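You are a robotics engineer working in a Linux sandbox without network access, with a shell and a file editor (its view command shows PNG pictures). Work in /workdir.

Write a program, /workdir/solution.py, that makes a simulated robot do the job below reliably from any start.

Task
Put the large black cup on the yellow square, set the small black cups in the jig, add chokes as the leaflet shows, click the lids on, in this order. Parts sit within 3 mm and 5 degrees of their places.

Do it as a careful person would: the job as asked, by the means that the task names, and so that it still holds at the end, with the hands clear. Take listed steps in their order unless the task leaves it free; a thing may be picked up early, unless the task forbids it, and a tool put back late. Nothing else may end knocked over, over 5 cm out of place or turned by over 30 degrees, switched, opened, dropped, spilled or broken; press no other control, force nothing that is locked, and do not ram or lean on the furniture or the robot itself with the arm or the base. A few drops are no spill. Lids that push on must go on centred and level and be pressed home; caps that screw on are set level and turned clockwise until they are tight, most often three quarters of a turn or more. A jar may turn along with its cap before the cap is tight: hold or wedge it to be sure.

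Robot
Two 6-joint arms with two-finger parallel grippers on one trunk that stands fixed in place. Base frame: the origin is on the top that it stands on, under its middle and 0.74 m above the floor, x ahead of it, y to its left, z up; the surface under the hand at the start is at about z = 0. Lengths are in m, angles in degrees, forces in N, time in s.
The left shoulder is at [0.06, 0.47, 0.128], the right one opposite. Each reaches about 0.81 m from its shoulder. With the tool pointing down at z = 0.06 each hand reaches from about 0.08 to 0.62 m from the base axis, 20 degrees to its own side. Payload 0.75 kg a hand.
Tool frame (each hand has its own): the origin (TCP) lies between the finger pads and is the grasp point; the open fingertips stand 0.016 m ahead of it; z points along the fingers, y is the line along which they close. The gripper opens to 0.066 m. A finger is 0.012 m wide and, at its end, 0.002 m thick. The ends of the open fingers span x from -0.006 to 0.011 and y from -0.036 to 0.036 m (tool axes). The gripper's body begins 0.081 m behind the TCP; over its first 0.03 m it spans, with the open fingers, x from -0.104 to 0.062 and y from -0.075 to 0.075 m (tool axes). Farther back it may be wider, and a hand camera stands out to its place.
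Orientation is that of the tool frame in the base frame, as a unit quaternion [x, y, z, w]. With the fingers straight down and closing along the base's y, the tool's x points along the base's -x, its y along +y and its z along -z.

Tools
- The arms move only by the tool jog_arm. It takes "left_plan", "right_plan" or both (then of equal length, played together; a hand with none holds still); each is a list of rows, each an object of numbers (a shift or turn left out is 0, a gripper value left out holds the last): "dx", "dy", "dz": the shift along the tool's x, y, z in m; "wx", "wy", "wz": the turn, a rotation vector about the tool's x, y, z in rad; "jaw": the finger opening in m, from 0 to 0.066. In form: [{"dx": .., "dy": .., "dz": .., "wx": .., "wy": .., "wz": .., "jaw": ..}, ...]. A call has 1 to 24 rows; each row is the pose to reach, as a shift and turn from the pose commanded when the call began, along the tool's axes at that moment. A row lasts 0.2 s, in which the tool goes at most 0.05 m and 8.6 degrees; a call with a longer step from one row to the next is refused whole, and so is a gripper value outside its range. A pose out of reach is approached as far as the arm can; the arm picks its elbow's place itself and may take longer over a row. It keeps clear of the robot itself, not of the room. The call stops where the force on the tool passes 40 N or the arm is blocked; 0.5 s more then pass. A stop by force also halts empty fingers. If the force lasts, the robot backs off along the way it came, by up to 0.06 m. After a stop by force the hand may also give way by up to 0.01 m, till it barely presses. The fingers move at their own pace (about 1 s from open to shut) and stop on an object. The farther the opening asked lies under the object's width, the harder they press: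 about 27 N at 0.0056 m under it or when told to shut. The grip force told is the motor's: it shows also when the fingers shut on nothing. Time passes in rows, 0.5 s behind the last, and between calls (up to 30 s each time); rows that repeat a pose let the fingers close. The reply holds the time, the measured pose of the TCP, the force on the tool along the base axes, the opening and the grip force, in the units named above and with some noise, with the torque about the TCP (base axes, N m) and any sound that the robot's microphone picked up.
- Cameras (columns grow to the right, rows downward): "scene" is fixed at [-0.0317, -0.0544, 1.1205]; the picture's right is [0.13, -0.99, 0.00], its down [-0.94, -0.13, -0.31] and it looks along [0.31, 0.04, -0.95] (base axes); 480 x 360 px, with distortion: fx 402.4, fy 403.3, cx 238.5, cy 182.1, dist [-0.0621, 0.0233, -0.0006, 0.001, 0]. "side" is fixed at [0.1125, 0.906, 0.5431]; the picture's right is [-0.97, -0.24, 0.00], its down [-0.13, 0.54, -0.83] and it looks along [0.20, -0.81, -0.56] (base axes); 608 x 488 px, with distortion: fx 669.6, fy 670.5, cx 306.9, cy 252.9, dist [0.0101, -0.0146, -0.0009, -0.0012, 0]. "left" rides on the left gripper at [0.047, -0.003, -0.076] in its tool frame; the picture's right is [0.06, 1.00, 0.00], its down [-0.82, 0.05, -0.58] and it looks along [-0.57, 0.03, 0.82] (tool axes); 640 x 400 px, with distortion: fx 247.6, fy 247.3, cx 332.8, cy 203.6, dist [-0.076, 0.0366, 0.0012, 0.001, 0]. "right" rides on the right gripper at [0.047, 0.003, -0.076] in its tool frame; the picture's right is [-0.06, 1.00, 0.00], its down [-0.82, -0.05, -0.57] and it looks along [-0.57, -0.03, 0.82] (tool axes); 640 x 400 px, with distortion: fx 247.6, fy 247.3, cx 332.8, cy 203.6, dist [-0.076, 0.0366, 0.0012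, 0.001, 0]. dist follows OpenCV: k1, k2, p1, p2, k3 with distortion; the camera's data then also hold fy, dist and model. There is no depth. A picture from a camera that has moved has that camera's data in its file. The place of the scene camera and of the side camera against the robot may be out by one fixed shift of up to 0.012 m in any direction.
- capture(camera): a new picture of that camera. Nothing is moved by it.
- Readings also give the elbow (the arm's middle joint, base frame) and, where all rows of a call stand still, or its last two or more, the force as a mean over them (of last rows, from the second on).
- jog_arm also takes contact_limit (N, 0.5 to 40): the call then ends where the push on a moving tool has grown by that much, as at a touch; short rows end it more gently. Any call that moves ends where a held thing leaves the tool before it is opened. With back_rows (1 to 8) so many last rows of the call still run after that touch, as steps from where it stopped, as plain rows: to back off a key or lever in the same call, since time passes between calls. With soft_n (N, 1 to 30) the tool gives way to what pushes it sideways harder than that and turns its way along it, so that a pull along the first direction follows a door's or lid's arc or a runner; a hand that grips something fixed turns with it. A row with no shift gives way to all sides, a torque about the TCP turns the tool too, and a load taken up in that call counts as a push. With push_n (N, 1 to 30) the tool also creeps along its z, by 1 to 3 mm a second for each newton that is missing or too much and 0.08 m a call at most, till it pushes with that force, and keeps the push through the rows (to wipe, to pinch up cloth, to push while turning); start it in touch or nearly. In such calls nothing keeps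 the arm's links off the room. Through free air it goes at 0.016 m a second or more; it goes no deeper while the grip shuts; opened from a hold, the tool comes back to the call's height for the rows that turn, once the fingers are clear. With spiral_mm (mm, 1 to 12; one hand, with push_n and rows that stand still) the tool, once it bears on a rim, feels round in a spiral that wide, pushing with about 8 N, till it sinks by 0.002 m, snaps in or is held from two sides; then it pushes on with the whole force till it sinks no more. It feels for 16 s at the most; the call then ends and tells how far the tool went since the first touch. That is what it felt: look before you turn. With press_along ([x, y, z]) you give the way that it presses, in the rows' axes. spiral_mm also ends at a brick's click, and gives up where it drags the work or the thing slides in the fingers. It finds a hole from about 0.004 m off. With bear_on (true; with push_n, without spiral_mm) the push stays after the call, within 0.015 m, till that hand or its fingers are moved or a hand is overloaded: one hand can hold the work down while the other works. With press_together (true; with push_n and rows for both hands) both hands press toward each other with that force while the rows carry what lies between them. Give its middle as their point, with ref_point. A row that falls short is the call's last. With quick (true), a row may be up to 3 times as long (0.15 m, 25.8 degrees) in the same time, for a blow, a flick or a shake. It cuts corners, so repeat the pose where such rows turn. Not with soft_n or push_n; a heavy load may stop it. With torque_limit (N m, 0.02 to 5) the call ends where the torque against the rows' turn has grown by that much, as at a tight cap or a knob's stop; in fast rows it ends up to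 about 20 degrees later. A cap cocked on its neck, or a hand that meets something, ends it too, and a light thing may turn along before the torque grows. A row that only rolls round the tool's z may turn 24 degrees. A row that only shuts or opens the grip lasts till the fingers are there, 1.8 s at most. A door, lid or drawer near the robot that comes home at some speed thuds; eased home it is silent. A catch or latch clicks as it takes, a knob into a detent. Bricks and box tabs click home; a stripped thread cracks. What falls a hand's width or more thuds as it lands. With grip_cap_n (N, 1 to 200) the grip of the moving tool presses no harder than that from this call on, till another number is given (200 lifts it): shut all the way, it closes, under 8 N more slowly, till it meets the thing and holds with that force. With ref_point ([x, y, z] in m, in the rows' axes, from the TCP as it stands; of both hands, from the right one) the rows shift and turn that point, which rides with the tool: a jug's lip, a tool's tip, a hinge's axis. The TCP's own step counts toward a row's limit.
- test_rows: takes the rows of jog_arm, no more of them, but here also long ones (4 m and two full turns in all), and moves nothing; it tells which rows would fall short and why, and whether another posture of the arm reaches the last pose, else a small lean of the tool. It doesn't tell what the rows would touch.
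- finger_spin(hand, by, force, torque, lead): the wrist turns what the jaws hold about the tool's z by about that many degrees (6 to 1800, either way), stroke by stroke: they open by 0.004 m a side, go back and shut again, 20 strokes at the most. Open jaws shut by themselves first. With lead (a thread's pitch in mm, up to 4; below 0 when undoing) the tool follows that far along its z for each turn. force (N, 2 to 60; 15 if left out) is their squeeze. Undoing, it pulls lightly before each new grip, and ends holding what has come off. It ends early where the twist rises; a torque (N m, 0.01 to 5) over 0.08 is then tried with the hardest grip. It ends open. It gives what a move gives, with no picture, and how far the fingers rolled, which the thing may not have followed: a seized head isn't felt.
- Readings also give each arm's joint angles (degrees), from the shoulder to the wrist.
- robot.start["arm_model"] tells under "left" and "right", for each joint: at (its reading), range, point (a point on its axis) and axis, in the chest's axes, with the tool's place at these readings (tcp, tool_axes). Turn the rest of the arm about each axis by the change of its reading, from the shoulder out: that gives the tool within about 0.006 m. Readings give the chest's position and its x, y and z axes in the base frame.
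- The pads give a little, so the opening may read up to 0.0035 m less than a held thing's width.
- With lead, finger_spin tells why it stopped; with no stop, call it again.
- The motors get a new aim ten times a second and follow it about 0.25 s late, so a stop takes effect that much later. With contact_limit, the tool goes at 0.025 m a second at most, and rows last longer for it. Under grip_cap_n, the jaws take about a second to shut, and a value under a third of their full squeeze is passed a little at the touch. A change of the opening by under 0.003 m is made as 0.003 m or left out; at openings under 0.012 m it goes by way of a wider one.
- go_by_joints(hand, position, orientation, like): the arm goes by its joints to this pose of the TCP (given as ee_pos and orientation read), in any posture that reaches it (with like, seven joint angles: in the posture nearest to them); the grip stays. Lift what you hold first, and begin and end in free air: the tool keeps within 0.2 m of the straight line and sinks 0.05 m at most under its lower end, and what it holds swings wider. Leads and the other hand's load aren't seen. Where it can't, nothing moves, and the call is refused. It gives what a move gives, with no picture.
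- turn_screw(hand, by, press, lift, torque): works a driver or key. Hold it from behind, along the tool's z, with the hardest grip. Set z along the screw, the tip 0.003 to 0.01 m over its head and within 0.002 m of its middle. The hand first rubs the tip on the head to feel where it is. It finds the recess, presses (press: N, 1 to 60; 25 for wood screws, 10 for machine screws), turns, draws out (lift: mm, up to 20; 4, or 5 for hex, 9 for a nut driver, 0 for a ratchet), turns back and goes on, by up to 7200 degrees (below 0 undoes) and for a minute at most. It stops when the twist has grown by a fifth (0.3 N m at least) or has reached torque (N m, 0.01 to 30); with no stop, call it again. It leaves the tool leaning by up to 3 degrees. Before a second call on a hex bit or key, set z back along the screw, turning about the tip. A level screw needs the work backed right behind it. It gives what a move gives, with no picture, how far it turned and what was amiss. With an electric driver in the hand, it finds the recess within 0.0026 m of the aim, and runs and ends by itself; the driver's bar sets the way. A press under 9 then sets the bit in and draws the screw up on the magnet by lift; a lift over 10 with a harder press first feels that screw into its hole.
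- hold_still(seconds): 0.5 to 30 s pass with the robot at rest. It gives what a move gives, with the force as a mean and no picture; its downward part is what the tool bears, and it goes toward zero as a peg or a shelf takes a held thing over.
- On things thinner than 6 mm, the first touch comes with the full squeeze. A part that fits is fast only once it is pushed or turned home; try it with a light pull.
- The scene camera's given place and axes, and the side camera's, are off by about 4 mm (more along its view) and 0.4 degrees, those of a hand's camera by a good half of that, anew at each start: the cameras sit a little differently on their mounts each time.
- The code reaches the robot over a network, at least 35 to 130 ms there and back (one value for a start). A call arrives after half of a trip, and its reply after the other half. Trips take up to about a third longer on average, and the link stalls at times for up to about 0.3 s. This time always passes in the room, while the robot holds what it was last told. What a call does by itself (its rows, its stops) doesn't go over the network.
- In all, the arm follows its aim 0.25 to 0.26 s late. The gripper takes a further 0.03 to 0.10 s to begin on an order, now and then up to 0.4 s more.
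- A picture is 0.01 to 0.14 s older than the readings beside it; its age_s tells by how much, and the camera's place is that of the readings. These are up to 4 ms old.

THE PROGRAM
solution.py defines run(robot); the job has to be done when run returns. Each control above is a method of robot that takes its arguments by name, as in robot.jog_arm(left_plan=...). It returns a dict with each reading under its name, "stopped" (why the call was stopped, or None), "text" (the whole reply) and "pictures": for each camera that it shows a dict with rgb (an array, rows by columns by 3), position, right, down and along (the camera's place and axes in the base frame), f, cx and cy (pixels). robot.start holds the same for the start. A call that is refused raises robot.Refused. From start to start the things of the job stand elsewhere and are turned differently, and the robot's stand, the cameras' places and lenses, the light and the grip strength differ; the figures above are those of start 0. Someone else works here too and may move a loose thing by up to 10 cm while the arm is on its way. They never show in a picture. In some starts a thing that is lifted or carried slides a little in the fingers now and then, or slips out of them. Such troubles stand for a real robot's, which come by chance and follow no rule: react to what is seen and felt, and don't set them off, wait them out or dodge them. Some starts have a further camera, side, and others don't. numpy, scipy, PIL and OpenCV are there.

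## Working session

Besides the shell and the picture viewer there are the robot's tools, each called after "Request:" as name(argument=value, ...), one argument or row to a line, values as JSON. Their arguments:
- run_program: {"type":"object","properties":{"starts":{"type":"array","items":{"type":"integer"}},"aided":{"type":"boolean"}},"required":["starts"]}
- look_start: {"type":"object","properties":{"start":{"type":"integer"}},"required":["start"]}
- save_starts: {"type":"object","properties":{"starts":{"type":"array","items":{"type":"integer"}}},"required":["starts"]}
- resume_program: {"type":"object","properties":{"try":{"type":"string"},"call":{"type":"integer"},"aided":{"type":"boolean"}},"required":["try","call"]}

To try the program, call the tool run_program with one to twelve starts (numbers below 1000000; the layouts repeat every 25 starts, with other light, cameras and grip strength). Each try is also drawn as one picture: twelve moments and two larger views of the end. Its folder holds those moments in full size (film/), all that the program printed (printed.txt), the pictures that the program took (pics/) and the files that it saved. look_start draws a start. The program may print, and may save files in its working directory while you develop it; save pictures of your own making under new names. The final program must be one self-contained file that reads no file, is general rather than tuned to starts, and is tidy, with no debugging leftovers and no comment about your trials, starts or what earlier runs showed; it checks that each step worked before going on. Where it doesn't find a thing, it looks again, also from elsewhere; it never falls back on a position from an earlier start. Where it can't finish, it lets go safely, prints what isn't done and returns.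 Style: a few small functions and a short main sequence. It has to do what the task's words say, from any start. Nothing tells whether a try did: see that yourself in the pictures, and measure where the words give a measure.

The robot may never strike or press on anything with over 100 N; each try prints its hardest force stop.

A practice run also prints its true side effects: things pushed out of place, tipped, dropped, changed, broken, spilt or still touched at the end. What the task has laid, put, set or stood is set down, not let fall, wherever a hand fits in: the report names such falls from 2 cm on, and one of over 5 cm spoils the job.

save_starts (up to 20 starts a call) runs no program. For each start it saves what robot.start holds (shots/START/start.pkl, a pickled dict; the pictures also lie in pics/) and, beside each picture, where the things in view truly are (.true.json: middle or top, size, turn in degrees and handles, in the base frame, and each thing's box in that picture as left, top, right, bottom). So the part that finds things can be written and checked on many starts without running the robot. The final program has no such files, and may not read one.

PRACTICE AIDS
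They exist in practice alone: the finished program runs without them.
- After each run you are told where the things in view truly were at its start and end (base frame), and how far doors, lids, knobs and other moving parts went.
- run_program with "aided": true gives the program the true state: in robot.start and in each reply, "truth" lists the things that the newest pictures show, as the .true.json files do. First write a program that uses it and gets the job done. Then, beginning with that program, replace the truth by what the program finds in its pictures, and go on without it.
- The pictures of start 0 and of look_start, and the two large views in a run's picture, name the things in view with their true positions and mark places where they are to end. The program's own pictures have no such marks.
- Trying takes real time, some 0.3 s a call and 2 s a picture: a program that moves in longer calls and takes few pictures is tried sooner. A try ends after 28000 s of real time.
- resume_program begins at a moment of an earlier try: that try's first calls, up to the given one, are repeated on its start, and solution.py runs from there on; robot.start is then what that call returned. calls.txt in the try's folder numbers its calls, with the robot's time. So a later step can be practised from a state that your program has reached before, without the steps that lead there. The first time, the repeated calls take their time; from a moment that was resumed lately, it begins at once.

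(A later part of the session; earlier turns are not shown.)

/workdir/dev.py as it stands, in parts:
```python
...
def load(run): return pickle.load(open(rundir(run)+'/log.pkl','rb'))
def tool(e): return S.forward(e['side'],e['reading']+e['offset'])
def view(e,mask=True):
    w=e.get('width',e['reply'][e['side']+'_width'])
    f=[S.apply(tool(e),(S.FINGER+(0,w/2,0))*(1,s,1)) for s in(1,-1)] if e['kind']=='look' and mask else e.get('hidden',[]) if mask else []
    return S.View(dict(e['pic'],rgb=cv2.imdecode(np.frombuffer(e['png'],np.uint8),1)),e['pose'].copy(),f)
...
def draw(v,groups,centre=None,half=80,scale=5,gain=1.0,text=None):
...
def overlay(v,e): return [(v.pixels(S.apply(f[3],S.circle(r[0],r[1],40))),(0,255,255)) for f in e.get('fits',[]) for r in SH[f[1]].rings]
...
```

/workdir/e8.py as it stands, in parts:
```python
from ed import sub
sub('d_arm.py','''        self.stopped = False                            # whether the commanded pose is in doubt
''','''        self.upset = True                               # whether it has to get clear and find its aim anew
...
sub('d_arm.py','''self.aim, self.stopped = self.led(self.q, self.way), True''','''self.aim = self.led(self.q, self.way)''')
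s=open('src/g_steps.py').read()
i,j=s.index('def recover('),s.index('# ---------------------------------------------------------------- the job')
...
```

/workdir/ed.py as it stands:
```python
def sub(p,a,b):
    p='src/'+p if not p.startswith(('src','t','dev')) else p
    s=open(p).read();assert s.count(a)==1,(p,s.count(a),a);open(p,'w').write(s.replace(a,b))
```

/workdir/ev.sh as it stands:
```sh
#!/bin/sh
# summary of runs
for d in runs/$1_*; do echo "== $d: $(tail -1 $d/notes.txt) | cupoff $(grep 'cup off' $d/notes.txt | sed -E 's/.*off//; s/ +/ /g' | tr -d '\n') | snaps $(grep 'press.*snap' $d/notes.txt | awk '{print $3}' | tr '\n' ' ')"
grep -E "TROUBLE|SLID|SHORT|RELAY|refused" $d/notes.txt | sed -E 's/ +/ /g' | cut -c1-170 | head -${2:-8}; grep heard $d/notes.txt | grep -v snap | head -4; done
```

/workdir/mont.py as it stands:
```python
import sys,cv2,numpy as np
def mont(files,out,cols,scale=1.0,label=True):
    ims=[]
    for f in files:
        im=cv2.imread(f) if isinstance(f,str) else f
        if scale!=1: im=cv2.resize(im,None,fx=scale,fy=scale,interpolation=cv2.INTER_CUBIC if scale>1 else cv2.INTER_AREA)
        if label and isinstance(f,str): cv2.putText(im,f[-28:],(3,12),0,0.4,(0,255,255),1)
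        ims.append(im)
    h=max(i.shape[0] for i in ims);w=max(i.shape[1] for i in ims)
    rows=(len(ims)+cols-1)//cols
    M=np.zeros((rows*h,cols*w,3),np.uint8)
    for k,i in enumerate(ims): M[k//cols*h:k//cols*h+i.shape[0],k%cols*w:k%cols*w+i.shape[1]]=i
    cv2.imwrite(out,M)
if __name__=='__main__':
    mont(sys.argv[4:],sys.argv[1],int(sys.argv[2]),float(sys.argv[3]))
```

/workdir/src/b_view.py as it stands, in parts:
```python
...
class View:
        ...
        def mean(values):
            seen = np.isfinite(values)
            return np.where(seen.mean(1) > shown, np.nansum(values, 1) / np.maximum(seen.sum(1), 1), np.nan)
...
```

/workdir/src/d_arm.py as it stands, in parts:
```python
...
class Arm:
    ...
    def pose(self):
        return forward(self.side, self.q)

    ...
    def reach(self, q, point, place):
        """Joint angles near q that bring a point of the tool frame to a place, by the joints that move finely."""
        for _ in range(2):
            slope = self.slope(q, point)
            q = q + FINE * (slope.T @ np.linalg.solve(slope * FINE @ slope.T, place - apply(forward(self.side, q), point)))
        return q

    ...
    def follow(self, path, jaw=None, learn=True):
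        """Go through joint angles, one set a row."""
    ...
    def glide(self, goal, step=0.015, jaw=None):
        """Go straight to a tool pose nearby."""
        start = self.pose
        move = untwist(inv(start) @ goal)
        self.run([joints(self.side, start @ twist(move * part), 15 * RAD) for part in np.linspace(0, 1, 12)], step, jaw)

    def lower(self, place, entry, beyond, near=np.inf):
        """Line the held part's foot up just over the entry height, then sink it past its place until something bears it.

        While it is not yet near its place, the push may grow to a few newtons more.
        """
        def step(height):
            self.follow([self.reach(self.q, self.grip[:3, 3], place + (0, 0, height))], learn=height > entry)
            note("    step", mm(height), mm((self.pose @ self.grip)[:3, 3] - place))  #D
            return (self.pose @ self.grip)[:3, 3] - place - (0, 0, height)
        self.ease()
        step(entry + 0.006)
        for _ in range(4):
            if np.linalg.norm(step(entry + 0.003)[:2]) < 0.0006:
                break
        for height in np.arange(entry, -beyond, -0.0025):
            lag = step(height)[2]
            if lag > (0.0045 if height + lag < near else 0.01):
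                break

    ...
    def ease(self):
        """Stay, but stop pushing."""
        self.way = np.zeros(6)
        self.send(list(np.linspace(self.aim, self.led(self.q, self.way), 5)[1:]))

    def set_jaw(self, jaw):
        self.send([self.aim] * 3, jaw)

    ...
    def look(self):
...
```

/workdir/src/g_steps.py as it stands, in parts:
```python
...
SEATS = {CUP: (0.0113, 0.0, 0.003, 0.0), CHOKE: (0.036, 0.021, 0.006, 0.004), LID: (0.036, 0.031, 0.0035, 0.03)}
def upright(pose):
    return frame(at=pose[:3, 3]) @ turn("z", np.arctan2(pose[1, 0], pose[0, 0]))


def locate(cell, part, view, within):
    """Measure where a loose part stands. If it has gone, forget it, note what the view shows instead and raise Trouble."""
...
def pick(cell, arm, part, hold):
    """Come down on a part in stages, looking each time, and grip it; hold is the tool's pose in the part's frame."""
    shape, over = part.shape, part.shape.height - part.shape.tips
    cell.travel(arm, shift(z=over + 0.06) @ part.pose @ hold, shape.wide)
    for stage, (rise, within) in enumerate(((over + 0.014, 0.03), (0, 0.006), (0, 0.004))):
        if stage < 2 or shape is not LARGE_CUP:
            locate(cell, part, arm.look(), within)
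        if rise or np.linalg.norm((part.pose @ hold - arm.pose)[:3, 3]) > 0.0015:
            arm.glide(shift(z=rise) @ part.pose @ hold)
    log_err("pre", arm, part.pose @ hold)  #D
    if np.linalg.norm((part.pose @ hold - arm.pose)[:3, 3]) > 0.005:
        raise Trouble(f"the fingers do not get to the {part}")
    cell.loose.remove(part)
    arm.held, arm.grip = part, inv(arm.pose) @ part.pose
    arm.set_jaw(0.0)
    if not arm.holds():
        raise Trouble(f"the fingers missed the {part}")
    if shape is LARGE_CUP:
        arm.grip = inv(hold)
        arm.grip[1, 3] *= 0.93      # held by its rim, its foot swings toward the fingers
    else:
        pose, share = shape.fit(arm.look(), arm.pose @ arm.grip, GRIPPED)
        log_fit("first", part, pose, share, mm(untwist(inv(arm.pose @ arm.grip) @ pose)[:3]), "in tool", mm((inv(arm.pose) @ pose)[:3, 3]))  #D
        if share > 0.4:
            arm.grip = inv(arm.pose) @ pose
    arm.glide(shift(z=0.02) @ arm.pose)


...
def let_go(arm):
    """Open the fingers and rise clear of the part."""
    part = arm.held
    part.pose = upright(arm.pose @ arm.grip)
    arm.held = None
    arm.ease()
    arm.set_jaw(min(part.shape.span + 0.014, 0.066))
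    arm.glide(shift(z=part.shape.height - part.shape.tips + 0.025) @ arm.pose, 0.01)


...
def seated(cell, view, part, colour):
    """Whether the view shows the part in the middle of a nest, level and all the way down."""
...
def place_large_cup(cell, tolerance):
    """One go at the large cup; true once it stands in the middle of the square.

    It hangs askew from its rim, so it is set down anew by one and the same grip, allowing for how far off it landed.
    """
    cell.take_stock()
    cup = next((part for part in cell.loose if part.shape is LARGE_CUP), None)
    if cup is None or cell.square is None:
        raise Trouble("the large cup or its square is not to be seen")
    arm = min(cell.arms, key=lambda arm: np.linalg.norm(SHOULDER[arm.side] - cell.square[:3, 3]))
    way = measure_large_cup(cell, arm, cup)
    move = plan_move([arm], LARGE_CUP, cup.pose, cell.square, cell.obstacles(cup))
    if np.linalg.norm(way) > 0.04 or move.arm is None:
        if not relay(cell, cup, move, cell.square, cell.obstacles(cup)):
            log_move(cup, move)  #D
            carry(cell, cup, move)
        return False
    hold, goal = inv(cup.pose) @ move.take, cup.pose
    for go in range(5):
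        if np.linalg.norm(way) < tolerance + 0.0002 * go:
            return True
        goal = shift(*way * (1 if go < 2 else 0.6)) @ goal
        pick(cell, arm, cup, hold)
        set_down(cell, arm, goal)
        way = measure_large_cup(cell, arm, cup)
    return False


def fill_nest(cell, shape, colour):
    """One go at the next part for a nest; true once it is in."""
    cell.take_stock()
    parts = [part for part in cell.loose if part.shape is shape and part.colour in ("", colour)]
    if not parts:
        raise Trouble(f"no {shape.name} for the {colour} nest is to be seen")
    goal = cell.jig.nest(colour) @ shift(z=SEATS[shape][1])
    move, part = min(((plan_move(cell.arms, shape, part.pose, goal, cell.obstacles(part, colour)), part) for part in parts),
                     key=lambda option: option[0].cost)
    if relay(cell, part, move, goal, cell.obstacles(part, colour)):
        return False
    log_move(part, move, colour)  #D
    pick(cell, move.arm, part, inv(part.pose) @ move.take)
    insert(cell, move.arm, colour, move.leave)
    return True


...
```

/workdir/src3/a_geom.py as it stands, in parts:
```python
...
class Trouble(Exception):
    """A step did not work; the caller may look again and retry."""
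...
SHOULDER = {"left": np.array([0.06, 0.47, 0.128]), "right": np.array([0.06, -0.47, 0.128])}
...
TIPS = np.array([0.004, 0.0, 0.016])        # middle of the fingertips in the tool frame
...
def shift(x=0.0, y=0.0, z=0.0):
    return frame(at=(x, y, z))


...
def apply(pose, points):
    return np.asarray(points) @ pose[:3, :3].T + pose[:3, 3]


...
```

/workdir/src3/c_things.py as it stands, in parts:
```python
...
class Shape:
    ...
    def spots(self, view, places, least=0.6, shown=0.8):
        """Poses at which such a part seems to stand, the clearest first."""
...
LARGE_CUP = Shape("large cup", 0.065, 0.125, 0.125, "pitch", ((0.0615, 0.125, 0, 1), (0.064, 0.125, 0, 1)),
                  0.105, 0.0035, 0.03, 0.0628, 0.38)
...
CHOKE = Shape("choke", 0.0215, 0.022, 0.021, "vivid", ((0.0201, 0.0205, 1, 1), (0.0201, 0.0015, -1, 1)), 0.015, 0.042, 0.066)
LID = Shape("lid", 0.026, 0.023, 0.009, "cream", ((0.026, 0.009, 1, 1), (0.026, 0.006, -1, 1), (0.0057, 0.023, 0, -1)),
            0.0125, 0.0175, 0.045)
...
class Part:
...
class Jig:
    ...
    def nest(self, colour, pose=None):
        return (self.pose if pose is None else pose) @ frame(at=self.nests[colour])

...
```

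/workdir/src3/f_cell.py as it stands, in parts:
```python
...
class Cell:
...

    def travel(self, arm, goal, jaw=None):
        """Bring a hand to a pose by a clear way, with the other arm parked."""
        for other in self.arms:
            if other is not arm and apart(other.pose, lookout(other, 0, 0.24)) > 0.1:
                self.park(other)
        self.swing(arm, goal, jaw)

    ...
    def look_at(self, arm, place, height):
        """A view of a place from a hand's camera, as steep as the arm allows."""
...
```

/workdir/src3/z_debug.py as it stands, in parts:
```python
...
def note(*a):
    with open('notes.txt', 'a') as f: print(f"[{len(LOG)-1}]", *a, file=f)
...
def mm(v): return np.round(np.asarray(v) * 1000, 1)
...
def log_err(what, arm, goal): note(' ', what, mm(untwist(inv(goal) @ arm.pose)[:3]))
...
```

```bash
cd /workdir; ./ev.sh 023 5 | cut -c1-200; grep -n -B32 -A3 -m1 "not seated" runs/023_start20/notes.txt | sed -E 's/ +/ /g' | cut -c1-190 | grep -v step; echo; grep -B8 -m1 "not seated" runs/023_start22/notes.txt | sed -E 's/ +/ /g' | cut -c1-190| grep -v step
```

```text
== runs/023_start12: [509] cpu 26 clock 687.4 | cupoff  [-147.9 -266.2] [1.3 1.6] [-0.2 1.2] [-0.4 1.3] | snaps 18 18 18 15 
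[222] MOVE blue choke RELAY left cost 1.6 tilt 15 [-39. -3. 137. -0. 61. -0.] [-80. 52. 56. -7. 86. -25.]
[346] grip red choke [330.8 -50.7 30.2] 0.81 kept 0.60 SLID [-0.4 0.7 0.4] [-0.4 -0.3] | vs truth [-10.2 5.4 -0.8] tilt 0
== runs/023_start18: [528] cpu 28 clock 707.8 | cupoff  [-190.5 -147.4] [-3.8 -2.3] [-2.5 -0. ] [-1. -1.8] [-56. -8.2] [0.7 0.8] [0.6 0.8] | snaps 18 18 18 21 
[121] TROUBLE the large cup is not where it was
[222] grip small cup [351.7 145.8 44.1] 0.71 kept 0.34 SLID [-1.2 0.8 -6.5] [-0.2 -0.3] | vs truth [9.5 0.9 3.1] tilt 1
[224] grip small cup [354.9 142.3 25.6] 0.95 kept 0.66 SLID [ 1.7 -1.1 -3.4] [0.3 0.3] | vs truth [11.6 -0.5 -0.4] tilt 0
== runs/023_start19: [519] cpu 27 clock 687.4 | cupoff  [ -99.3 -246.1] [ 0.4 -4.3] [ 2.7 -0.3] [-0.2 -0.4] [-0.3 -0.4] | snaps 21 21 18 18 
== runs/023_start20: [761] cpu 67 clock 1272.3 | cupoff  [-117. -152.5] [-5. 0.9] [-4.7 -0.4] [ 3.4 -0.2] [2.1 0.4] [ 2.9 -1.4] [-0.2 -0. ] [-0.2 0.2] | snaps 
[246] TROUBLE the fingers do not get to the small cup
[294] grip small cup [254.2 -54.6 48.1] 0.82 kept 0.03 SLID [ 0.7 -0.4 -3.4] [-0.6 -1.3] | vs truth [ 3.1 -0.1 0.1] tilt 1
[357] grip blue choke [ 345.3 -144.5 77.8] 0.67 kept 0.19 SLID [1.1 1.8 3.5] [ 1.8 -1.3] | vs truth [ 3. 0.3 -0.2] tilt 0
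[377] TROUBLE the blue choke is not seated in the blue nest
[438] TROUBLE no choke for the blue nest is to be seen
[383] heard thud
== runs/023_start21: [453] cpu 24 clock 609.2 | cupoff  [ -56.1 -116.2] [1. 0.1] [1.2 0.4] | snaps 15 18 15 21 
[252] grip blue choke [341.9 50.8 25.9] 0.79 kept 0.48 SLID [ 2.9 -0.7 -3.4] [-0.6 -1.9] | vs truth [ 0.8 -2.9 -5.1] tilt 1
[315] grip red choke [342.2 141.9 27.9] 0.85 kept 0.60 SLID [ 2.3 -2. -3. ] [-1.7 -1.8] | vs truth [ 0.8 -2.7 -4.1] tilt 0
== runs/023_start22: [676] cpu 68 clock 1224.0 | cupoff  [-209.7 -225.7] [-1.6 -0.2] [0.4 0.6] | snaps 
[99] TROUBLE the small cup is not where it was
[260] TROUBLE the blue choke is not seated in the blue nest
[320] TROUBLE no choke for the blue nest is to be seen
[379] TROUBLE no choke for the blue nest is to be seen
[438] TROUBLE no choke for the blue nest is to be seen
== runs/023_start23: [482] cpu 25 clock 656.6 | cupoff  [-151.8 -136.4] [-0.1 0.1] [-0. 0.1] | snaps 15 15 21 15 
[106] grip small cup [ 346. -145.8 49.7] 0.85 kept 0.57 SLID [-0.8 -0.1 0.9] [0.2 0.2] | vs truth [ 5. 0.1 -0.3] tilt 0
[191] MOVE blue choke RELAY left cost 0.2 tilt 8 [-25. -3. 136. 0. 55. 0.] [-80. 45. 67. -4. 75. -27.]
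== runs/023_start24: [502] cpu 27 clock 673.9 | cupoff  [-139.4 -155.4] [-1.1 -1.7] [-0.8 0.9] [-0.6 1.2] | snaps 21 18 21 21 
268-[339] grip small cup [344. -55.6 8.2] 0.98 kept 0.98 [-0.1 0.1 0.1] [0.1 0.1] | vs truth [ 3.1 -0.6 0.2] tilt 0
269-[339] down [ 0.5 0.1 -0.2] [-0.3 0. ]
270-[343] jig 133 [-0.6 -0.1 0. ]
271-[343] seated small cup [343.3 -55.3 7.7] 0.97 [-0.3 0.4 -0.7] [-0.1 0.1] | vs truth [ 2.4 -1.3 -0.3] tilt 0
272-[343] MOVE blue choke blue right cost 1.8 tilt 22 [52. 57. 47. 0. 54. -0.] [ 49. 20. 104. -0. 34. 0.]
273-[348] locate blue choke [444.6 25. -0. ] 0.78 | vs truth [ 4.6 -0. -0. ] tilt 0
274-[350] locate blue choke [444.6 25.4 0.6] 0.75 | vs truth [4.6 0.4 0.6] tilt 0
275-[352] locate blue choke [444.2 26.4 0.8] 0.67 | vs truth [4.2 1.4 0.8] tilt 0
276-[352] pre [ 1. 0.1 -0. ]
277-[354] first blue choke [447.5 26. -2.4] 0.38 [3.5 1.7 0.5] in tool [ 6.1 -1.8 32.5] | vs truth [ 8.5 0.1 -2.4] tilt 0
278-[357] grip blue choke [ 345.3 -144.5 77.8] 0.67 kept 0.19 SLID [1.1 1.8 3.5] [ 1.8 -1.3] | vs truth [ 3. 0.3 -0.2] tilt 0
279-[357] jig 104 [-0.1 0.2 0.9]
280-[357] line up [ 2.4 1. 47.5]
281-[359] grip blue choke [ 343.5 -147.5 51.5] 0.67 kept 0.67 [-0.2 -0.1 0.2] [-0.3 0.2] | vs truth [ 3.2 0.3 -0.5] tilt 0
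282-[359] jig 100 [0. 0.1 0.9]
283-[359] line up [ 0.4 -1.9 21.2]
294-[371] grip blue choke [ 343.8 -144.4 32. ] 0.47 kept 0.48 [ 0.2 0.4 -0.2] [-1.2 1. ] | vs truth [ 2.7 0.4 -1. ] tilt 1
295-[371] down [0.6 1.2 1.7] [ 0.7 -0. ]
296-[375] jig 115 [ 0.2 -0.1 0.8]
297-[375] seated blue choke [ 344.3 -144.8 11.2] 0.16 [ 1. 0.9 -2. ] [ 0. -0.1] | vs truth [ 4.3 1.2 -34.8] tilt 1
298-[377] jig 97 [-0.2 -0.3 0.6]
299-[377] seated blue choke [ 344.4 -145.4 12.5] 0.19 [ 1.6 0.5 -0.5] [0. 0.1] | vs truth [ 8.4 9.6 -43.5] tilt 20
300:[377] TROUBLE the blue choke is not seated in the blue nest
301-[383] heard thud
302-[438] TROUBLE no choke for the blue nest is to be seen
303-[497] TROUBLE no choke for the blue nest is to be seen

[254] grip blue choke [ 336.5 -145. 28.9] 0.50 kept 0.48 [-0.1 0.6 -0.3] [-1. 0.2] | vs truth [-2.5 1.9 -3.1] tilt 1
[254] down [ 0.7 1.3 -0.4] [0.5 0.2]
[258] jig 118 [-0.1 -0.4 0.1]
[258] seated blue choke [ 336.4 -144.6 6.7] 0.22 [ 1.4 1.1 -5.8] [-0.1 0.1] | vs truth [ -1.5 4.4 -34.3] tilt 1
[260] jig 91 [-0. -0.7 0.4]
[260] seated blue choke [ 335.9 -144.6 14.3] 0.20 [0.8 1.5 1.4] [-0.2 -0. ] | vs truth [ 0.9 12.5 -43.7] tilt 22
[260] TROUBLE the blue choke is not seated in the blue nest
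```

```bash
cd /workdir; python - <<'EOF'
from dev import *
ims=[]
for d,idx in (('runs/023_start20',(352,354,359,371,375,377)),('runs/023_start22',(235,237,242,254,258,260))):
    L=load(d)
    for i in idx:
        e=L[i]
        if 'png' in e:
            v=view(e);ims.append(draw(v,overlay(v,e),(330,150),110,1.5,text=f"{i} w {e['width']*1000:.1f}"))
    for i in range(idx[3]-3,idx[-1]+1):
        e=L[i];r=e['reply'];print(i,e['kind'],S.mm(tool(e)[:3,3]),r[e['side']+'_width'],r[e['side']+'_grasp_force'],r[e['side']+'_wrist_force'],[ (t['name'][:11],t['centre'],t.get('tilt')) for t in e.get('truth') or [] if 'centre' in t and abs(t['centre'][0]-.34)<.02 and abs(t['centre'][1]+.145)<.03])
mont(ims,'v/a.png',6)
EOF
grep -A14 "MOVE blue choke" runs/023_start22/notes.txt | grep -v step | sed -E 's/ +/ /g' | cut -c1-190 | head -14
```

```text
368 jog [ 340.9 -148.    63.6] 0.041 33.0 [-0.3, -0.4, 1.9] []
369 jog [ 340.8 -148.    63.1] 0.041 32.9 [-1.8, -2.8, 3.7] []
370 jog [ 341.1 -147.9   61.5] 0.041 32.7 [-1.9, -0.6, 3.0] []
371 look [ 341.1 -147.9   61.5] 0.041 32.7 [-1.9, -0.6, 3.0] [('blue choke', [0.341, -0.145, 0.044], 1), ('small black', [0.34, -0.145, 0.026], 0)]
372 jog [ 341.3 -148.    61.4] 0.041 32.7 [1.0, 1.4, -3.8] []
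373 jog [ 341.8 -147.5   61.8] 0.0434 0.1 [2.9, 3.8, -1.0] []
374 jog [ 341.1 -148.2   95.7] 0.0437 0.0 [-0.3, 1.0, -6.9] []
375 look [ 341.1 -148.2   95.7] 0.0437 0.0 [-0.3, 1.0, -6.9] [('blue choke', [0.34, -0.146, 0.057], 1), ('small black', [0.34, -0.145, 0.06], 1)]
376 jog [ 344.5 -148.8  104.7] 0.0437 0.0 [-6.1, -7.7, -2.5] []
377 look [ 344.5 -148.8  104.7] 0.0437 0.0 [-6.1, -7.7, -2.5] [('blue choke', [0.336, -0.155, 0.067], 20), ('small black', [0.336, -0.155, 0.071], 20)]
251 jog [ 331.6 -149.9   63.1] 0.0411 30.9 [-2.3, -3.7, 0.3] []
252 jog [ 332.5 -149.    61.6] 0.0411 30.9 [-0.9, -1.6, 1.9] []
253 jog [ 332.3 -148.9   61.1] 0.0411 30.6 [-1.7, -0.4, 2.5] []
254 look [ 332.3 -148.9   61.1] 0.0411 30.6 [-1.7, -0.4, 2.5] [('small black', [0.34, -0.146, 0.027], 2), ('blue choke', [0.339, -0.147, 0.043], 1)]
255 jog [ 332.3 -149.    61. ] 0.0411 30.8 [2.6, 5.0, -0.4] []
256 jog [ 332.6 -148.8   61.2] 0.0445 0.1 [3.4, 3.6, -1.1] []
257 jog [ 329.9 -152.    89.2] 0.0447 0.0 [-0.7, -0.5, -6.8] []
258 look [ 329.9 -152.    89.2] 0.0447 0.0 [-0.7, -0.5, -6.8] [('small black', [0.337, -0.149, 0.055], 1), ('blue choke', [0.338, -0.149, 0.052], 1)]
259 jog [ 335.9 -149.4  105.4] 0.0449 0.0 [-5.7, -6.6, -2.7] []
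260 look [ 335.9 -149.4  105.4] 0.0449 0.0 [-5.7, -6.6, -2.7] [('small black', [0.334, -0.157, 0.072], 22), ('blue choke', [0.335, -0.157, 0.069], 22)]
[221] MOVE blue choke blue right cost 2.9 tilt 22 [83. 64. 34. -0. 60. 0.] [ 50. 19. 105. 0. 34. -0.]
[226] locate blue choke [136.7 175.9 0.3] 0.75 | vs truth [-7.3 -1.1 0.3] tilt 0
[228] locate blue choke [136.8 177.1 0.2] 0.70 | vs truth [-7.3 0.1 0.2] tilt 0
[230] locate blue choke [136.7 177.3 0.4] 0.70 | vs truth [-7.3 0.3 0.4] tilt 0
[231] pre [ 0.4 -1. 0.5]
[233] first blue choke [138.5 178.7 -1.3] 0.56 [2.2 2.8 0.3] in tool [ 7. -0.9 31.9] | vs truth [-6.5 2.8 -1.3] tilt 0
[237] grip blue choke [ 334.9 -144.7 75.6] 0.73 kept 0.61 [-0.4 -1.2 0.6] [ 3.4 -0.3] | vs truth [-2.2 2.3 -3.4] tilt 1
[237] jig 118 [ 0.2 -0.5 -0. ]
[237] line up [-0.5 1.1 46.2]
[239] grip blue choke [ 335.9 -146.5 51.9] 0.73 kept 0.63 [-0.3 -1.4 0.7] [ 3.5 -0.4] | vs truth [-2.3 2.2 -3.1] tilt 2
[239] jig 107 [ 0. -0.4 -0.2]
[239] line up [ 0.7 -0.8 22.6]
```

View /workdir/v/a.png

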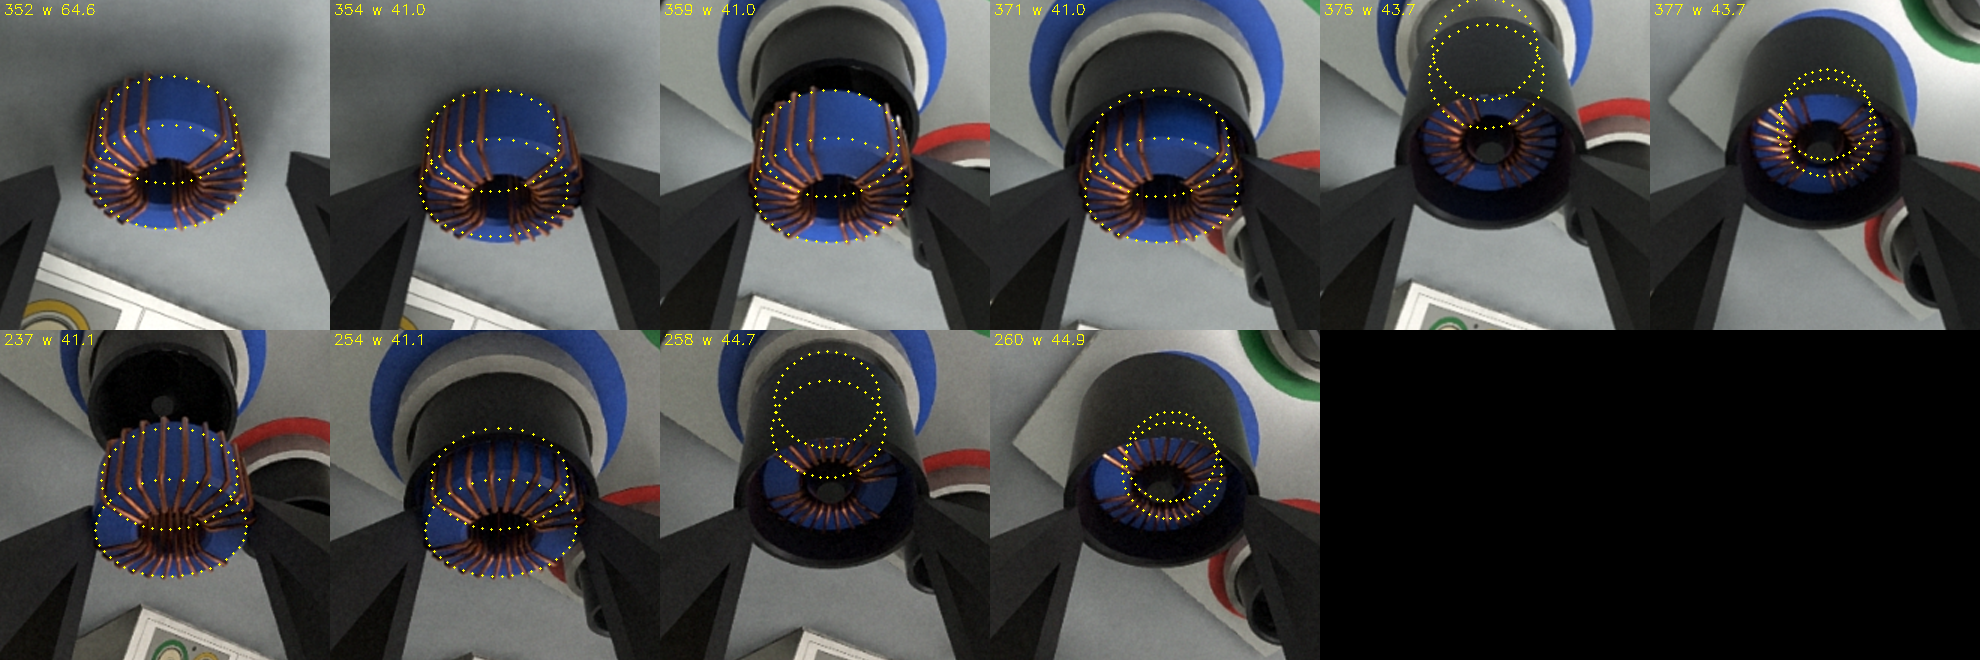

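```bash
cd /workdir; python - <<'EOF'
from dev import *
import collections
W=collections.defaultdict(list)
for d in sorted(glob.glob('runs/02[13]_*')):
    L=load(d);name=None
    for i,e in enumerate(L):
        for f in e.get('fits',[]): name=f[1]
        if e['kind']=='jog' and e['grip'] is None and i>2 and L[i-1]['side']==e['side'] and L[i-1]['grip'] is None and L[i-2]['grip'] is not None:
            W[name].append((e['width']*1000,*(S.mm(tool(e)-tool(L[i-1]))[:3,3])))
for k,v in W.items():
    v=np.array(v);print(k,len(v),np.percentile(v[:,0],[0,5,10,50,100]),'shift',np.percentile(np.linalg.norm(v[:,1:3],axis=1),[50,75,90,100]).round(1))
EOF
grep -h SLID runs/01[6-9]_*/notes.txt runs/02*_*/notes.txt | sed -E 's/ +/ /g; s/\[[0-9]+\] grip //; s/\[[^]]*\] //; s/\| vs.*//' | sort | cut -c1-100
```

```text
large cup 46 [17.    17.025 17.1   17.4   17.9  ] shift [0.4 0.8 1.  2. ]
small cup 65 [63.6 63.8 63.8 64.3 64.8] shift [0.4 0.8 1.1 1.5]
choke 56 [43.4 55.4 55.6 56.  56.6] shift [0.7 1.3 3.3 4.5]
lid 53 [31.  31.4 31.4 31.5 31.7] shift [0.5 0.9 1.2 4.6]
blue choke 0.67 kept 0.19 SLID [1.1 1.8 3.5] [ 1.8 -1.3] 
blue choke 0.79 kept 0.48 SLID [ 2.9 -0.7 -3.4] [-0.6 -1.9] 
green choke 0.65 kept 0.44 SLID [ 1.9 -2.9 -2.8] [-1.4 -1. ] 
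green choke 0.67 kept 0.30 SLID [-1.2 -0.5 -1.4] [-1.8 4.7] 
green choke 0.68 kept 0.25 SLID [-1.4 -0.9 -0.2] [-1.2 2.8] 
lid 0.57 kept 0.31 SLID [0.7 0.6 0.9] [ 1.7 -1.4] 
lid 0.64 kept 0.22 SLID [ 0.1 -0.2 -0.8] [-2.5 -1.8] 
lid 0.80 kept 0.24 SLID [-0.8 0.3 2.7] [ 1.9 -0.6] 
lid 0.82 kept 0.20 SLID [ 1.1 -0.8 1.7] [ 1.4 -0.6] 
red choke 0.79 kept 0.55 SLID [ 0.8 -2.6 -2.8] [-1.5 -0.3] 
red choke 0.80 kept 0.58 SLID [ 2. -1.7 -2.6] [-1. -1.2] 
red choke 0.81 kept 0.60 SLID [-0.4 0.7 0.4] [-0.4 -0.3] 
red choke 0.82 kept 0.53 SLID [-0.1 -3.6 -2.8] [-5.7 -0.1] 
red choke 0.85 kept 0.60 SLID [ 2.3 -2. -3. ] [-1.7 -1.8] 
small cup 0.71 kept 0.34 SLID [-1.2 0.8 -6.5] [-0.2 -0.3] 
small cup 0.75 kept 0.05 SLID [ 0.2 -0.2 -5.5] [-0.5 -0.5] 
small cup 0.82 kept 0.03 SLID [ 0.7 -0.4 -3.4] [-0.6 -1.3] 
small cup 0.85 kept 0.57 SLID [-0.8 -0.1 0.9] [0.2 0.2] 
small cup 0.94 kept 0.17 SLID [ 0.7 -0.5 -6.6] [-0.5 -0.5] 
small cup 0.95 kept 0.66 SLID [ 1.7 -1.1 -3.4] [0.3 0.3] 
small cup 0.97 kept 0.69 SLID [-2.3 0.6 1.3] [-0.3 -0.9] 
yellow choke 0.75 kept 0.49 SLID [ 2.8 -2.4 -4. ] [-1.6 -1.8] 
yellow choke 0.84 kept 0.54 SLID [ 4. -0.8 -4.2] [-0.5 -2.4] 
```

```bash
cd /workdir; cat > e9.py <<'EOF'
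from ed import sub
sub('g_steps.py','''    part = arm.held
    part.pose = upright(arm.pose @ arm.grip)
    arm.held = None
    arm.ease()
    arm.set_jaw(min(part.shape.span + 0.014, 0.066))
''','''    part, jaw = arm.held, arm.held.shape.span + 0.014
    part.pose = upright(arm.pose @ arm.grip)
    arm.ease()
    arm.set_jaw(jaw)
    arm.held = None
    if arm.width < jaw - 0.005:     # the fingertips are in a cup's mouth and would take it along
        note("WEDGED", arm.width)  #D
        arm.set_jaw(part.shape.span - 0.006)
''')
sub('g_steps.py','''    if not parts:
        raise Trouble(f"no {shape.name} for the {colour} nest is to be seen")
''','''    if not parts:
        return search_nest(cell, shape, colour)
''')
sub('g_steps.py','''def fill_nest(cell, shape, colour):''','''def search_nest(cell, shape, colour):
    """A part that is not on the table may have dropped into its nest; true if it is home there. A lid is taken up again."""
    part = Part(shape, cell.jig.nest(colour) @ shift(z=SEATS[shape][3]), colour if shape is CHOKE else "")
    view = cell.look_at(cell.nearest_arm(part.pose), part.pose, 0.17)
    if shape is LID and shape.spots(view, part.pose[None, :3, 3], 0.3):
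        cell.loose.append(Part(LID, part.pose @ shift(z=0.003)))
    elif shape is not LID and seated(cell, view, part, colour):
        cell.stacks[colour].append(part)
        return True
    raise Trouble(f"no {shape.name} for the {colour} nest is on the table")


def fill_nest(cell, shape, colour):''')
sub('g_steps.py','''    arm = min(cell.arms, key=lambda arm: np.linalg.norm(SHOULDER[arm.side] - cell.square[:3, 3]))
''','''    arm = cell.nearest_arm(cell.square)
''')
sub('f_cell.py','''    def travel(self, arm, goal, jaw=None):''','''    def nearest_arm(self, place):
        return min(self.arms, key=lambda arm: np.linalg.norm(SHOULDER[arm.side] - place[:3, 3]))

    def travel(self, arm, goal, jaw=None):''')
EOF
python e9.py && ./build.sh; grep -B22 -m1 "do not get" runs/023_start20/notes.txt | sed -E 's/ +/ /g' | cut -c1-190 | grep -v step | tail -9;  grep -A12 -m1 "do not get" runs/023_start20/notes.txt | sed -E 's/ +/ /g' | cut -c1-190 | grep -v step | head -7; echo; grep -E "large cup|square|TROUBLE" runs/023_start18/notes.txt | sed -E 's/ +/ /g' | cut -c1-150 | sed -n 8,44p
```

```text
[235] down [-0.1 0.4 -0.9] [ 0.1 -0. ]
[239] jig 177 [-0.3 -0.1 -0.1]
[239] seated small cup [ 252.6 -144.6 7.3] 0.93 [-0.3 0.1 -1.1] [-0. -0.1] | vs truth [ 1.5 0.4 -0.7] tilt 0
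[239] MOVE small cup blue right cost 3.0 tilt 22 [67. 64. 33. -0. 61. -0.] [ 49. 22. 105. -0. 31. 0.]
[241] locate small cup [318.3 138.1 0.8] 0.78 | vs truth [5.3 1.2 0.8] tilt 0
[243] locate small cup [318.3 138.1 1.4] 0.79 | vs truth [5.3 1.1 1.4] tilt 0
[245] locate small cup [318.3 138. 1.7] 0.73 | vs truth [5.3 1. 1.7] tilt 0
[246] pre [5.2 1.3 3.4]
[246] TROUBLE the fingers do not get to the small cup
[246] TROUBLE the fingers do not get to the small cup
[248] MOVE small cup blue right cost 3.7 tilt 29 [ 64. 62. 39. 11. 52. -22.] [ 53. 20. 110. -23. 24. 39.]
[250] locate small cup [318.1 138.3 1.4] 0.87 | vs truth [5.1 1.3 1.4] tilt 0
[252] locate small cup [318.1 137.8 1.8] 0.76 | vs truth [5.1 0.8 1.8] tilt 0
[254] locate small cup [318.2 137.7 1.8] 0.57 | vs truth [5.2 0.8 1.8] tilt 0
[255] pre [ 2.6 -0.4 3.3]
[257] first small cup [317.6 137.9 1.7] 0.50 [ 0.2 0.1 -0.3] in tool [12.6 0. 33.7] | vs truth [5.5 1. 1.7] tilt 0

[43] locate large cup [594.5 -83.9 1.8] 0.57 | vs truth [10.3 -1.9 1.3] tilt 0
[48] grip large cup [ 401.2 -232.7 33. ] 0.28 kept 0.00 [-2.4 -5.2 -1.5] [-3.2 1.5] | vs truth [ 3.9 -1.4 3.5] tilt 2
[50] grip large cup [ 402.4 -231.3 16.3] 0.27 kept 0.00 [-2.8 -6. -1.5] [-3.4 1.6] | vs truth [ 4.4 -1.2 2.7] tilt 2
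[64] square 72 [ 403.5 -231.5 3. ]
[64] locate large cup [ 407.3 -229.2 1.3] 0.52 | vs truth [ 7.3 -1.2 0.8] tilt 0
[64] large cup off [-3.8 -2.3]
[66] locate large cup [ 407.1 -229.9 2.2] 0.75 | vs truth [ 7.1 -1.9 1.7] tilt 0
[68] locate large cup [ 407.7 -229.5 2.1] 0.96 | vs truth [ 7.7 -1.5 1.6] tilt 0
[73] grip large cup [ 401.1 -232.7 34.3] 0.17 kept 0.04 [-2.9 -0.9 2.6] [-0.6 1.6] | vs truth [ 6.7 -3.3 3.8] tilt 2
[75] grip large cup [ 403.7 -230.8 17.4] 0.21 kept 0.04 [-3.2 -1. 3.3] [-0.6 1.6] | vs truth [ 6.2 -3.5 3.9] tilt 2
[92] square 70 [ 403.1 -231.5 2.7]
[92] locate large cup [ 405.7 -231.5 1.3] 0.51 | vs truth [ 7.7 -1.5 0.8] tilt 0
[92] large cup off [-2.5 -0. ]
[94] locate large cup [ 405.8 -231.7 2. ] 0.79 | vs truth [ 7.8 -1.7 1.5] tilt 0
[96] locate large cup [ 406. -231.9 2. ] 0.88 | vs truth [ 8. -1.8 1.5] tilt 0
[101] grip large cup [ 398.1 -233.9 33.7] 0.17 kept 0.04 [-0.9 -0.2 2.5] [-0.4 1.2] | vs truth [ 5.7 -3.4 2.2] tilt 2
[103] grip large cup [ 401.8 -231.4 19.3] 0.21 kept 0.00 [-2.2 -0.7 2.9] [-0.6 1.7] | vs truth [ 5.3 -4.1 2.7] tilt 2
[117] square 73 [ 403.4 -231.4 3. ]
[117] locate large cup [ 404.4 -229.6 1.2] 0.51 | vs truth [ 7.4 -0.7 0.7] tilt 0
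[117] large cup off [-1. -1.8]
[119] locate large cup [ 404.5 -230.3 2.1] 0.83 | vs truth [ 7.5 -1.3 1.6] tilt 0
[121] locate large cup [ 407.9 -232.1 1.8] 0.02 | vs truth [-44.1 -11.1 1.3] tilt 0
[121] TROUBLE the large cup is not where it was
[124] noticed large cup 0.57 0.98 [ 465.4 -216.7]
[126] square 82 [ 403.4 -230.9 3.1]
[128] locate large cup [ 459.4 -222.8 1.3] 0.57 | vs truth [ 7.4 -1.8 0.8] tilt 0
[128] large cup off [-56. -8.2]
[128] MOVE large cup right cost 0.0 tilt 0 [ 39. 30. 73. 0. 76. -23.] [ 43. 21. 87. 0. 72. -22.]
[130] locate large cup [ 460.9 -222.3 1.9] 0.66 | vs truth [ 8.9 -1.3 1.4] tilt 0
[132] locate large cup [ 461. -222.4 2. ] 0.60 | vs truth [ 8.8 -1.2 1.5] tilt 0
[137] grip large cup [ 402.3 -230. 36. ] 0.21 kept 0.21 [-1.6 -2.9 -0. ] [-1.6 0.9] | vs truth [7.4 0. 3.5] tilt 2
[139] grip large cup [ 401.8 -230.6 16.3] 0.33 kept 0.12 [-1.3 -2.4 -1.9] [-1.5 0.8] | vs truth [6.8 0.3 2.8] tilt 2
[153] square 72 [ 403.5 -231.3 2.8]
[153] locate large cup [ 402.9 -232.1 1.3] 0.51 | vs truth [ 7.9 -1.1 0.8] tilt 0
[153] large cup off [0.7 0.8]
[526] square 71 [ 403.3 -231.4 2.9]
[526] locate large cup [ 402.7 -232.3 1.4] 0.51 | vs truth [ 7.7 -1.3 0.9] tilt 0
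```

```bash
cd /workdir; cat > t35.py <<'EOF'
from dev import *
R=[]
for d in sorted(sum((glob.glob(f'runs/{a}_*') for a in sys.argv[1:]),[])):
    L=load(d);r=[]
    for i,e in enumerate(L):
        if 'square' in e and e.get('fits') and e.get('truth'):
            c=[t['centre'] for t in e['truth'] if t['name']=='large black cup'];s=[t['top'] for t in e['truth'] if t['name']=='yellow square']
            if c and s:
                m=(e['fits'][0][3]-e['square'])[:2,3]*1e3;t=(np.array(c[0])-s[0])[:2]*1e3
                if np.hypot(*t)<10: r.append((*(m-t),*t,*m))
    r=np.array(r);R.append(r[:,:2].mean(0));print(d[-11:],'err',r[:,:2].mean(0).round(1),'sd',r[:,:2].std(0).round(1),len(r),'final true',r[-1,2:4].round(),'meas',r[-1,4:].round(1))
print(np.mean(R,0),np.std(R,0))
EOF
python t35.py 021 023
```

```text
021_start11 err [-0.8  0.1] sd [0.1 0.1] 5 final true [ 2. -1.] meas [ 1.  -0.8]
021_start12 err [-0.2 -0.5] sd [0.2 0.2] 2 final true [1. 1.] meas [1.  0.7]
021_start14 err [-0.2  0.4] sd [0.4 0.2] 6 final true [ 1. -1.] meas [ 0.4 -0.4]
021_start15 err [-0.5  0. ] sd [0.2 0.3] 8 final true [0. 0.] meas [-0.6 -0.4]
021_start16 err [-0.2 -0.3] sd [0.1 0.1] 3 final true [-1.  0.] meas [-1.2 -0.2]
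021_start17 err [-0.4  0.1] sd [0.1 0.3] 3 final true [ 0. -1.] meas [-0.5 -0.8]
/021_start7 err [0.1 0.5] sd [0. 0.] 2 final true [-1.  0.] meas [-0.9  0.4]
/021_start8 err [ 0.3 -0.2] sd [0.3 0.1] 3 final true [0. 1.] meas [0.5 0.8]
023_start12 err [-0.9 -0.4] sd [0.3 0.2] 3 final true [ 1. -1.] meas [ 0.4 -1.3]
023_start18 err [0.2 0.3] sd [0.3 0.3] 5 final true [-1. -1.] meas [-0.6 -0.8]
023_start19 err [0.1 0.4] sd [0.3 0.1] 4 final true [0. 0.] meas [0.3 0.4]
023_start20 err [-1.   0.2] sd [0.2 0.3] 7 final true [1. 0.] meas [ 0.2 -0.2]
023_start21 err [-0.1 -0.2] sd [0.1 0.1] 2 final true [-1.  0.] meas [-1.2 -0.4]
023_start22 err [-0.4 -0.7] sd [0.  0.1] 2 final true [0. 0.] meas [-0.4 -0.6]
023_start23 err [ 0.  -1.1] sd [0. 0.] 2 final true [0. 1.] meas [ 0.  -0.1]
023_start24 err [-0.1  0.9] sd [0.2 0.2] 3 final true [ 1. -2.] meas [ 0.6 -1.2]
[-0.2674 -0.0347] [0.3857 0.4759]
```

```bash
cd /workdir; cat > e10.py <<'EOF'
from ed import sub
sub('g_steps.py','''    for stage, (rise, within) in enumerate(((over + 0.014, 0.03), (0, 0.006), (0, 0.004))):
        if stage < 2 or shape is not LARGE_CUP:
            locate(cell, part, arm.look(), within)
        if rise or np.linalg.norm((part.pose @ hold - arm.pose)[:3, 3]) > 0.0015:
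            arm.glide(shift(z=rise) @ part.pose @ hold)
    log_err("pre", arm, part.pose @ hold)  #D
    if np.linalg.norm((part.pose @ hold - arm.pose)[:3, 3]) > 0.005:
        raise Trouble(f"the fingers do not get to the {part}")
''','''    for rise, within in ((over + 0.014, 0.03), (0, 0.006)):
        locate(cell, part, arm.look(), within)
        arm.glide(shift(z=rise) @ part.pose @ hold)
    if shape is not LARGE_CUP:
        locate(cell, part, arm.look(), 0.004)
    log_err("pre0", arm, part.pose @ hold)  #D
    if arm.settle(apply(part.pose @ hold, TIPS)) > 0.004:
        raise Trouble(f"the fingers do not get to the {part}")
    log_err("pre", arm, part.pose @ hold)  #D
''')
sub('d_arm.py','''    def lower(self, place,''','''    def settle(self, place):
        """Bring the fingertips to a place close by, in fine moves; gives how far off they stay."""
        for _ in range(3):
            if np.linalg.norm(apply(self.pose, TIPS) - place) > 0.0015:
                self.follow([self.reach(self.q, TIPS, place)])
        return np.linalg.norm(apply(self.pose, TIPS) - place)

    def lower(self, place,''')
EOF
python e10.py && ./build.sh
```

```text
(no output)
```

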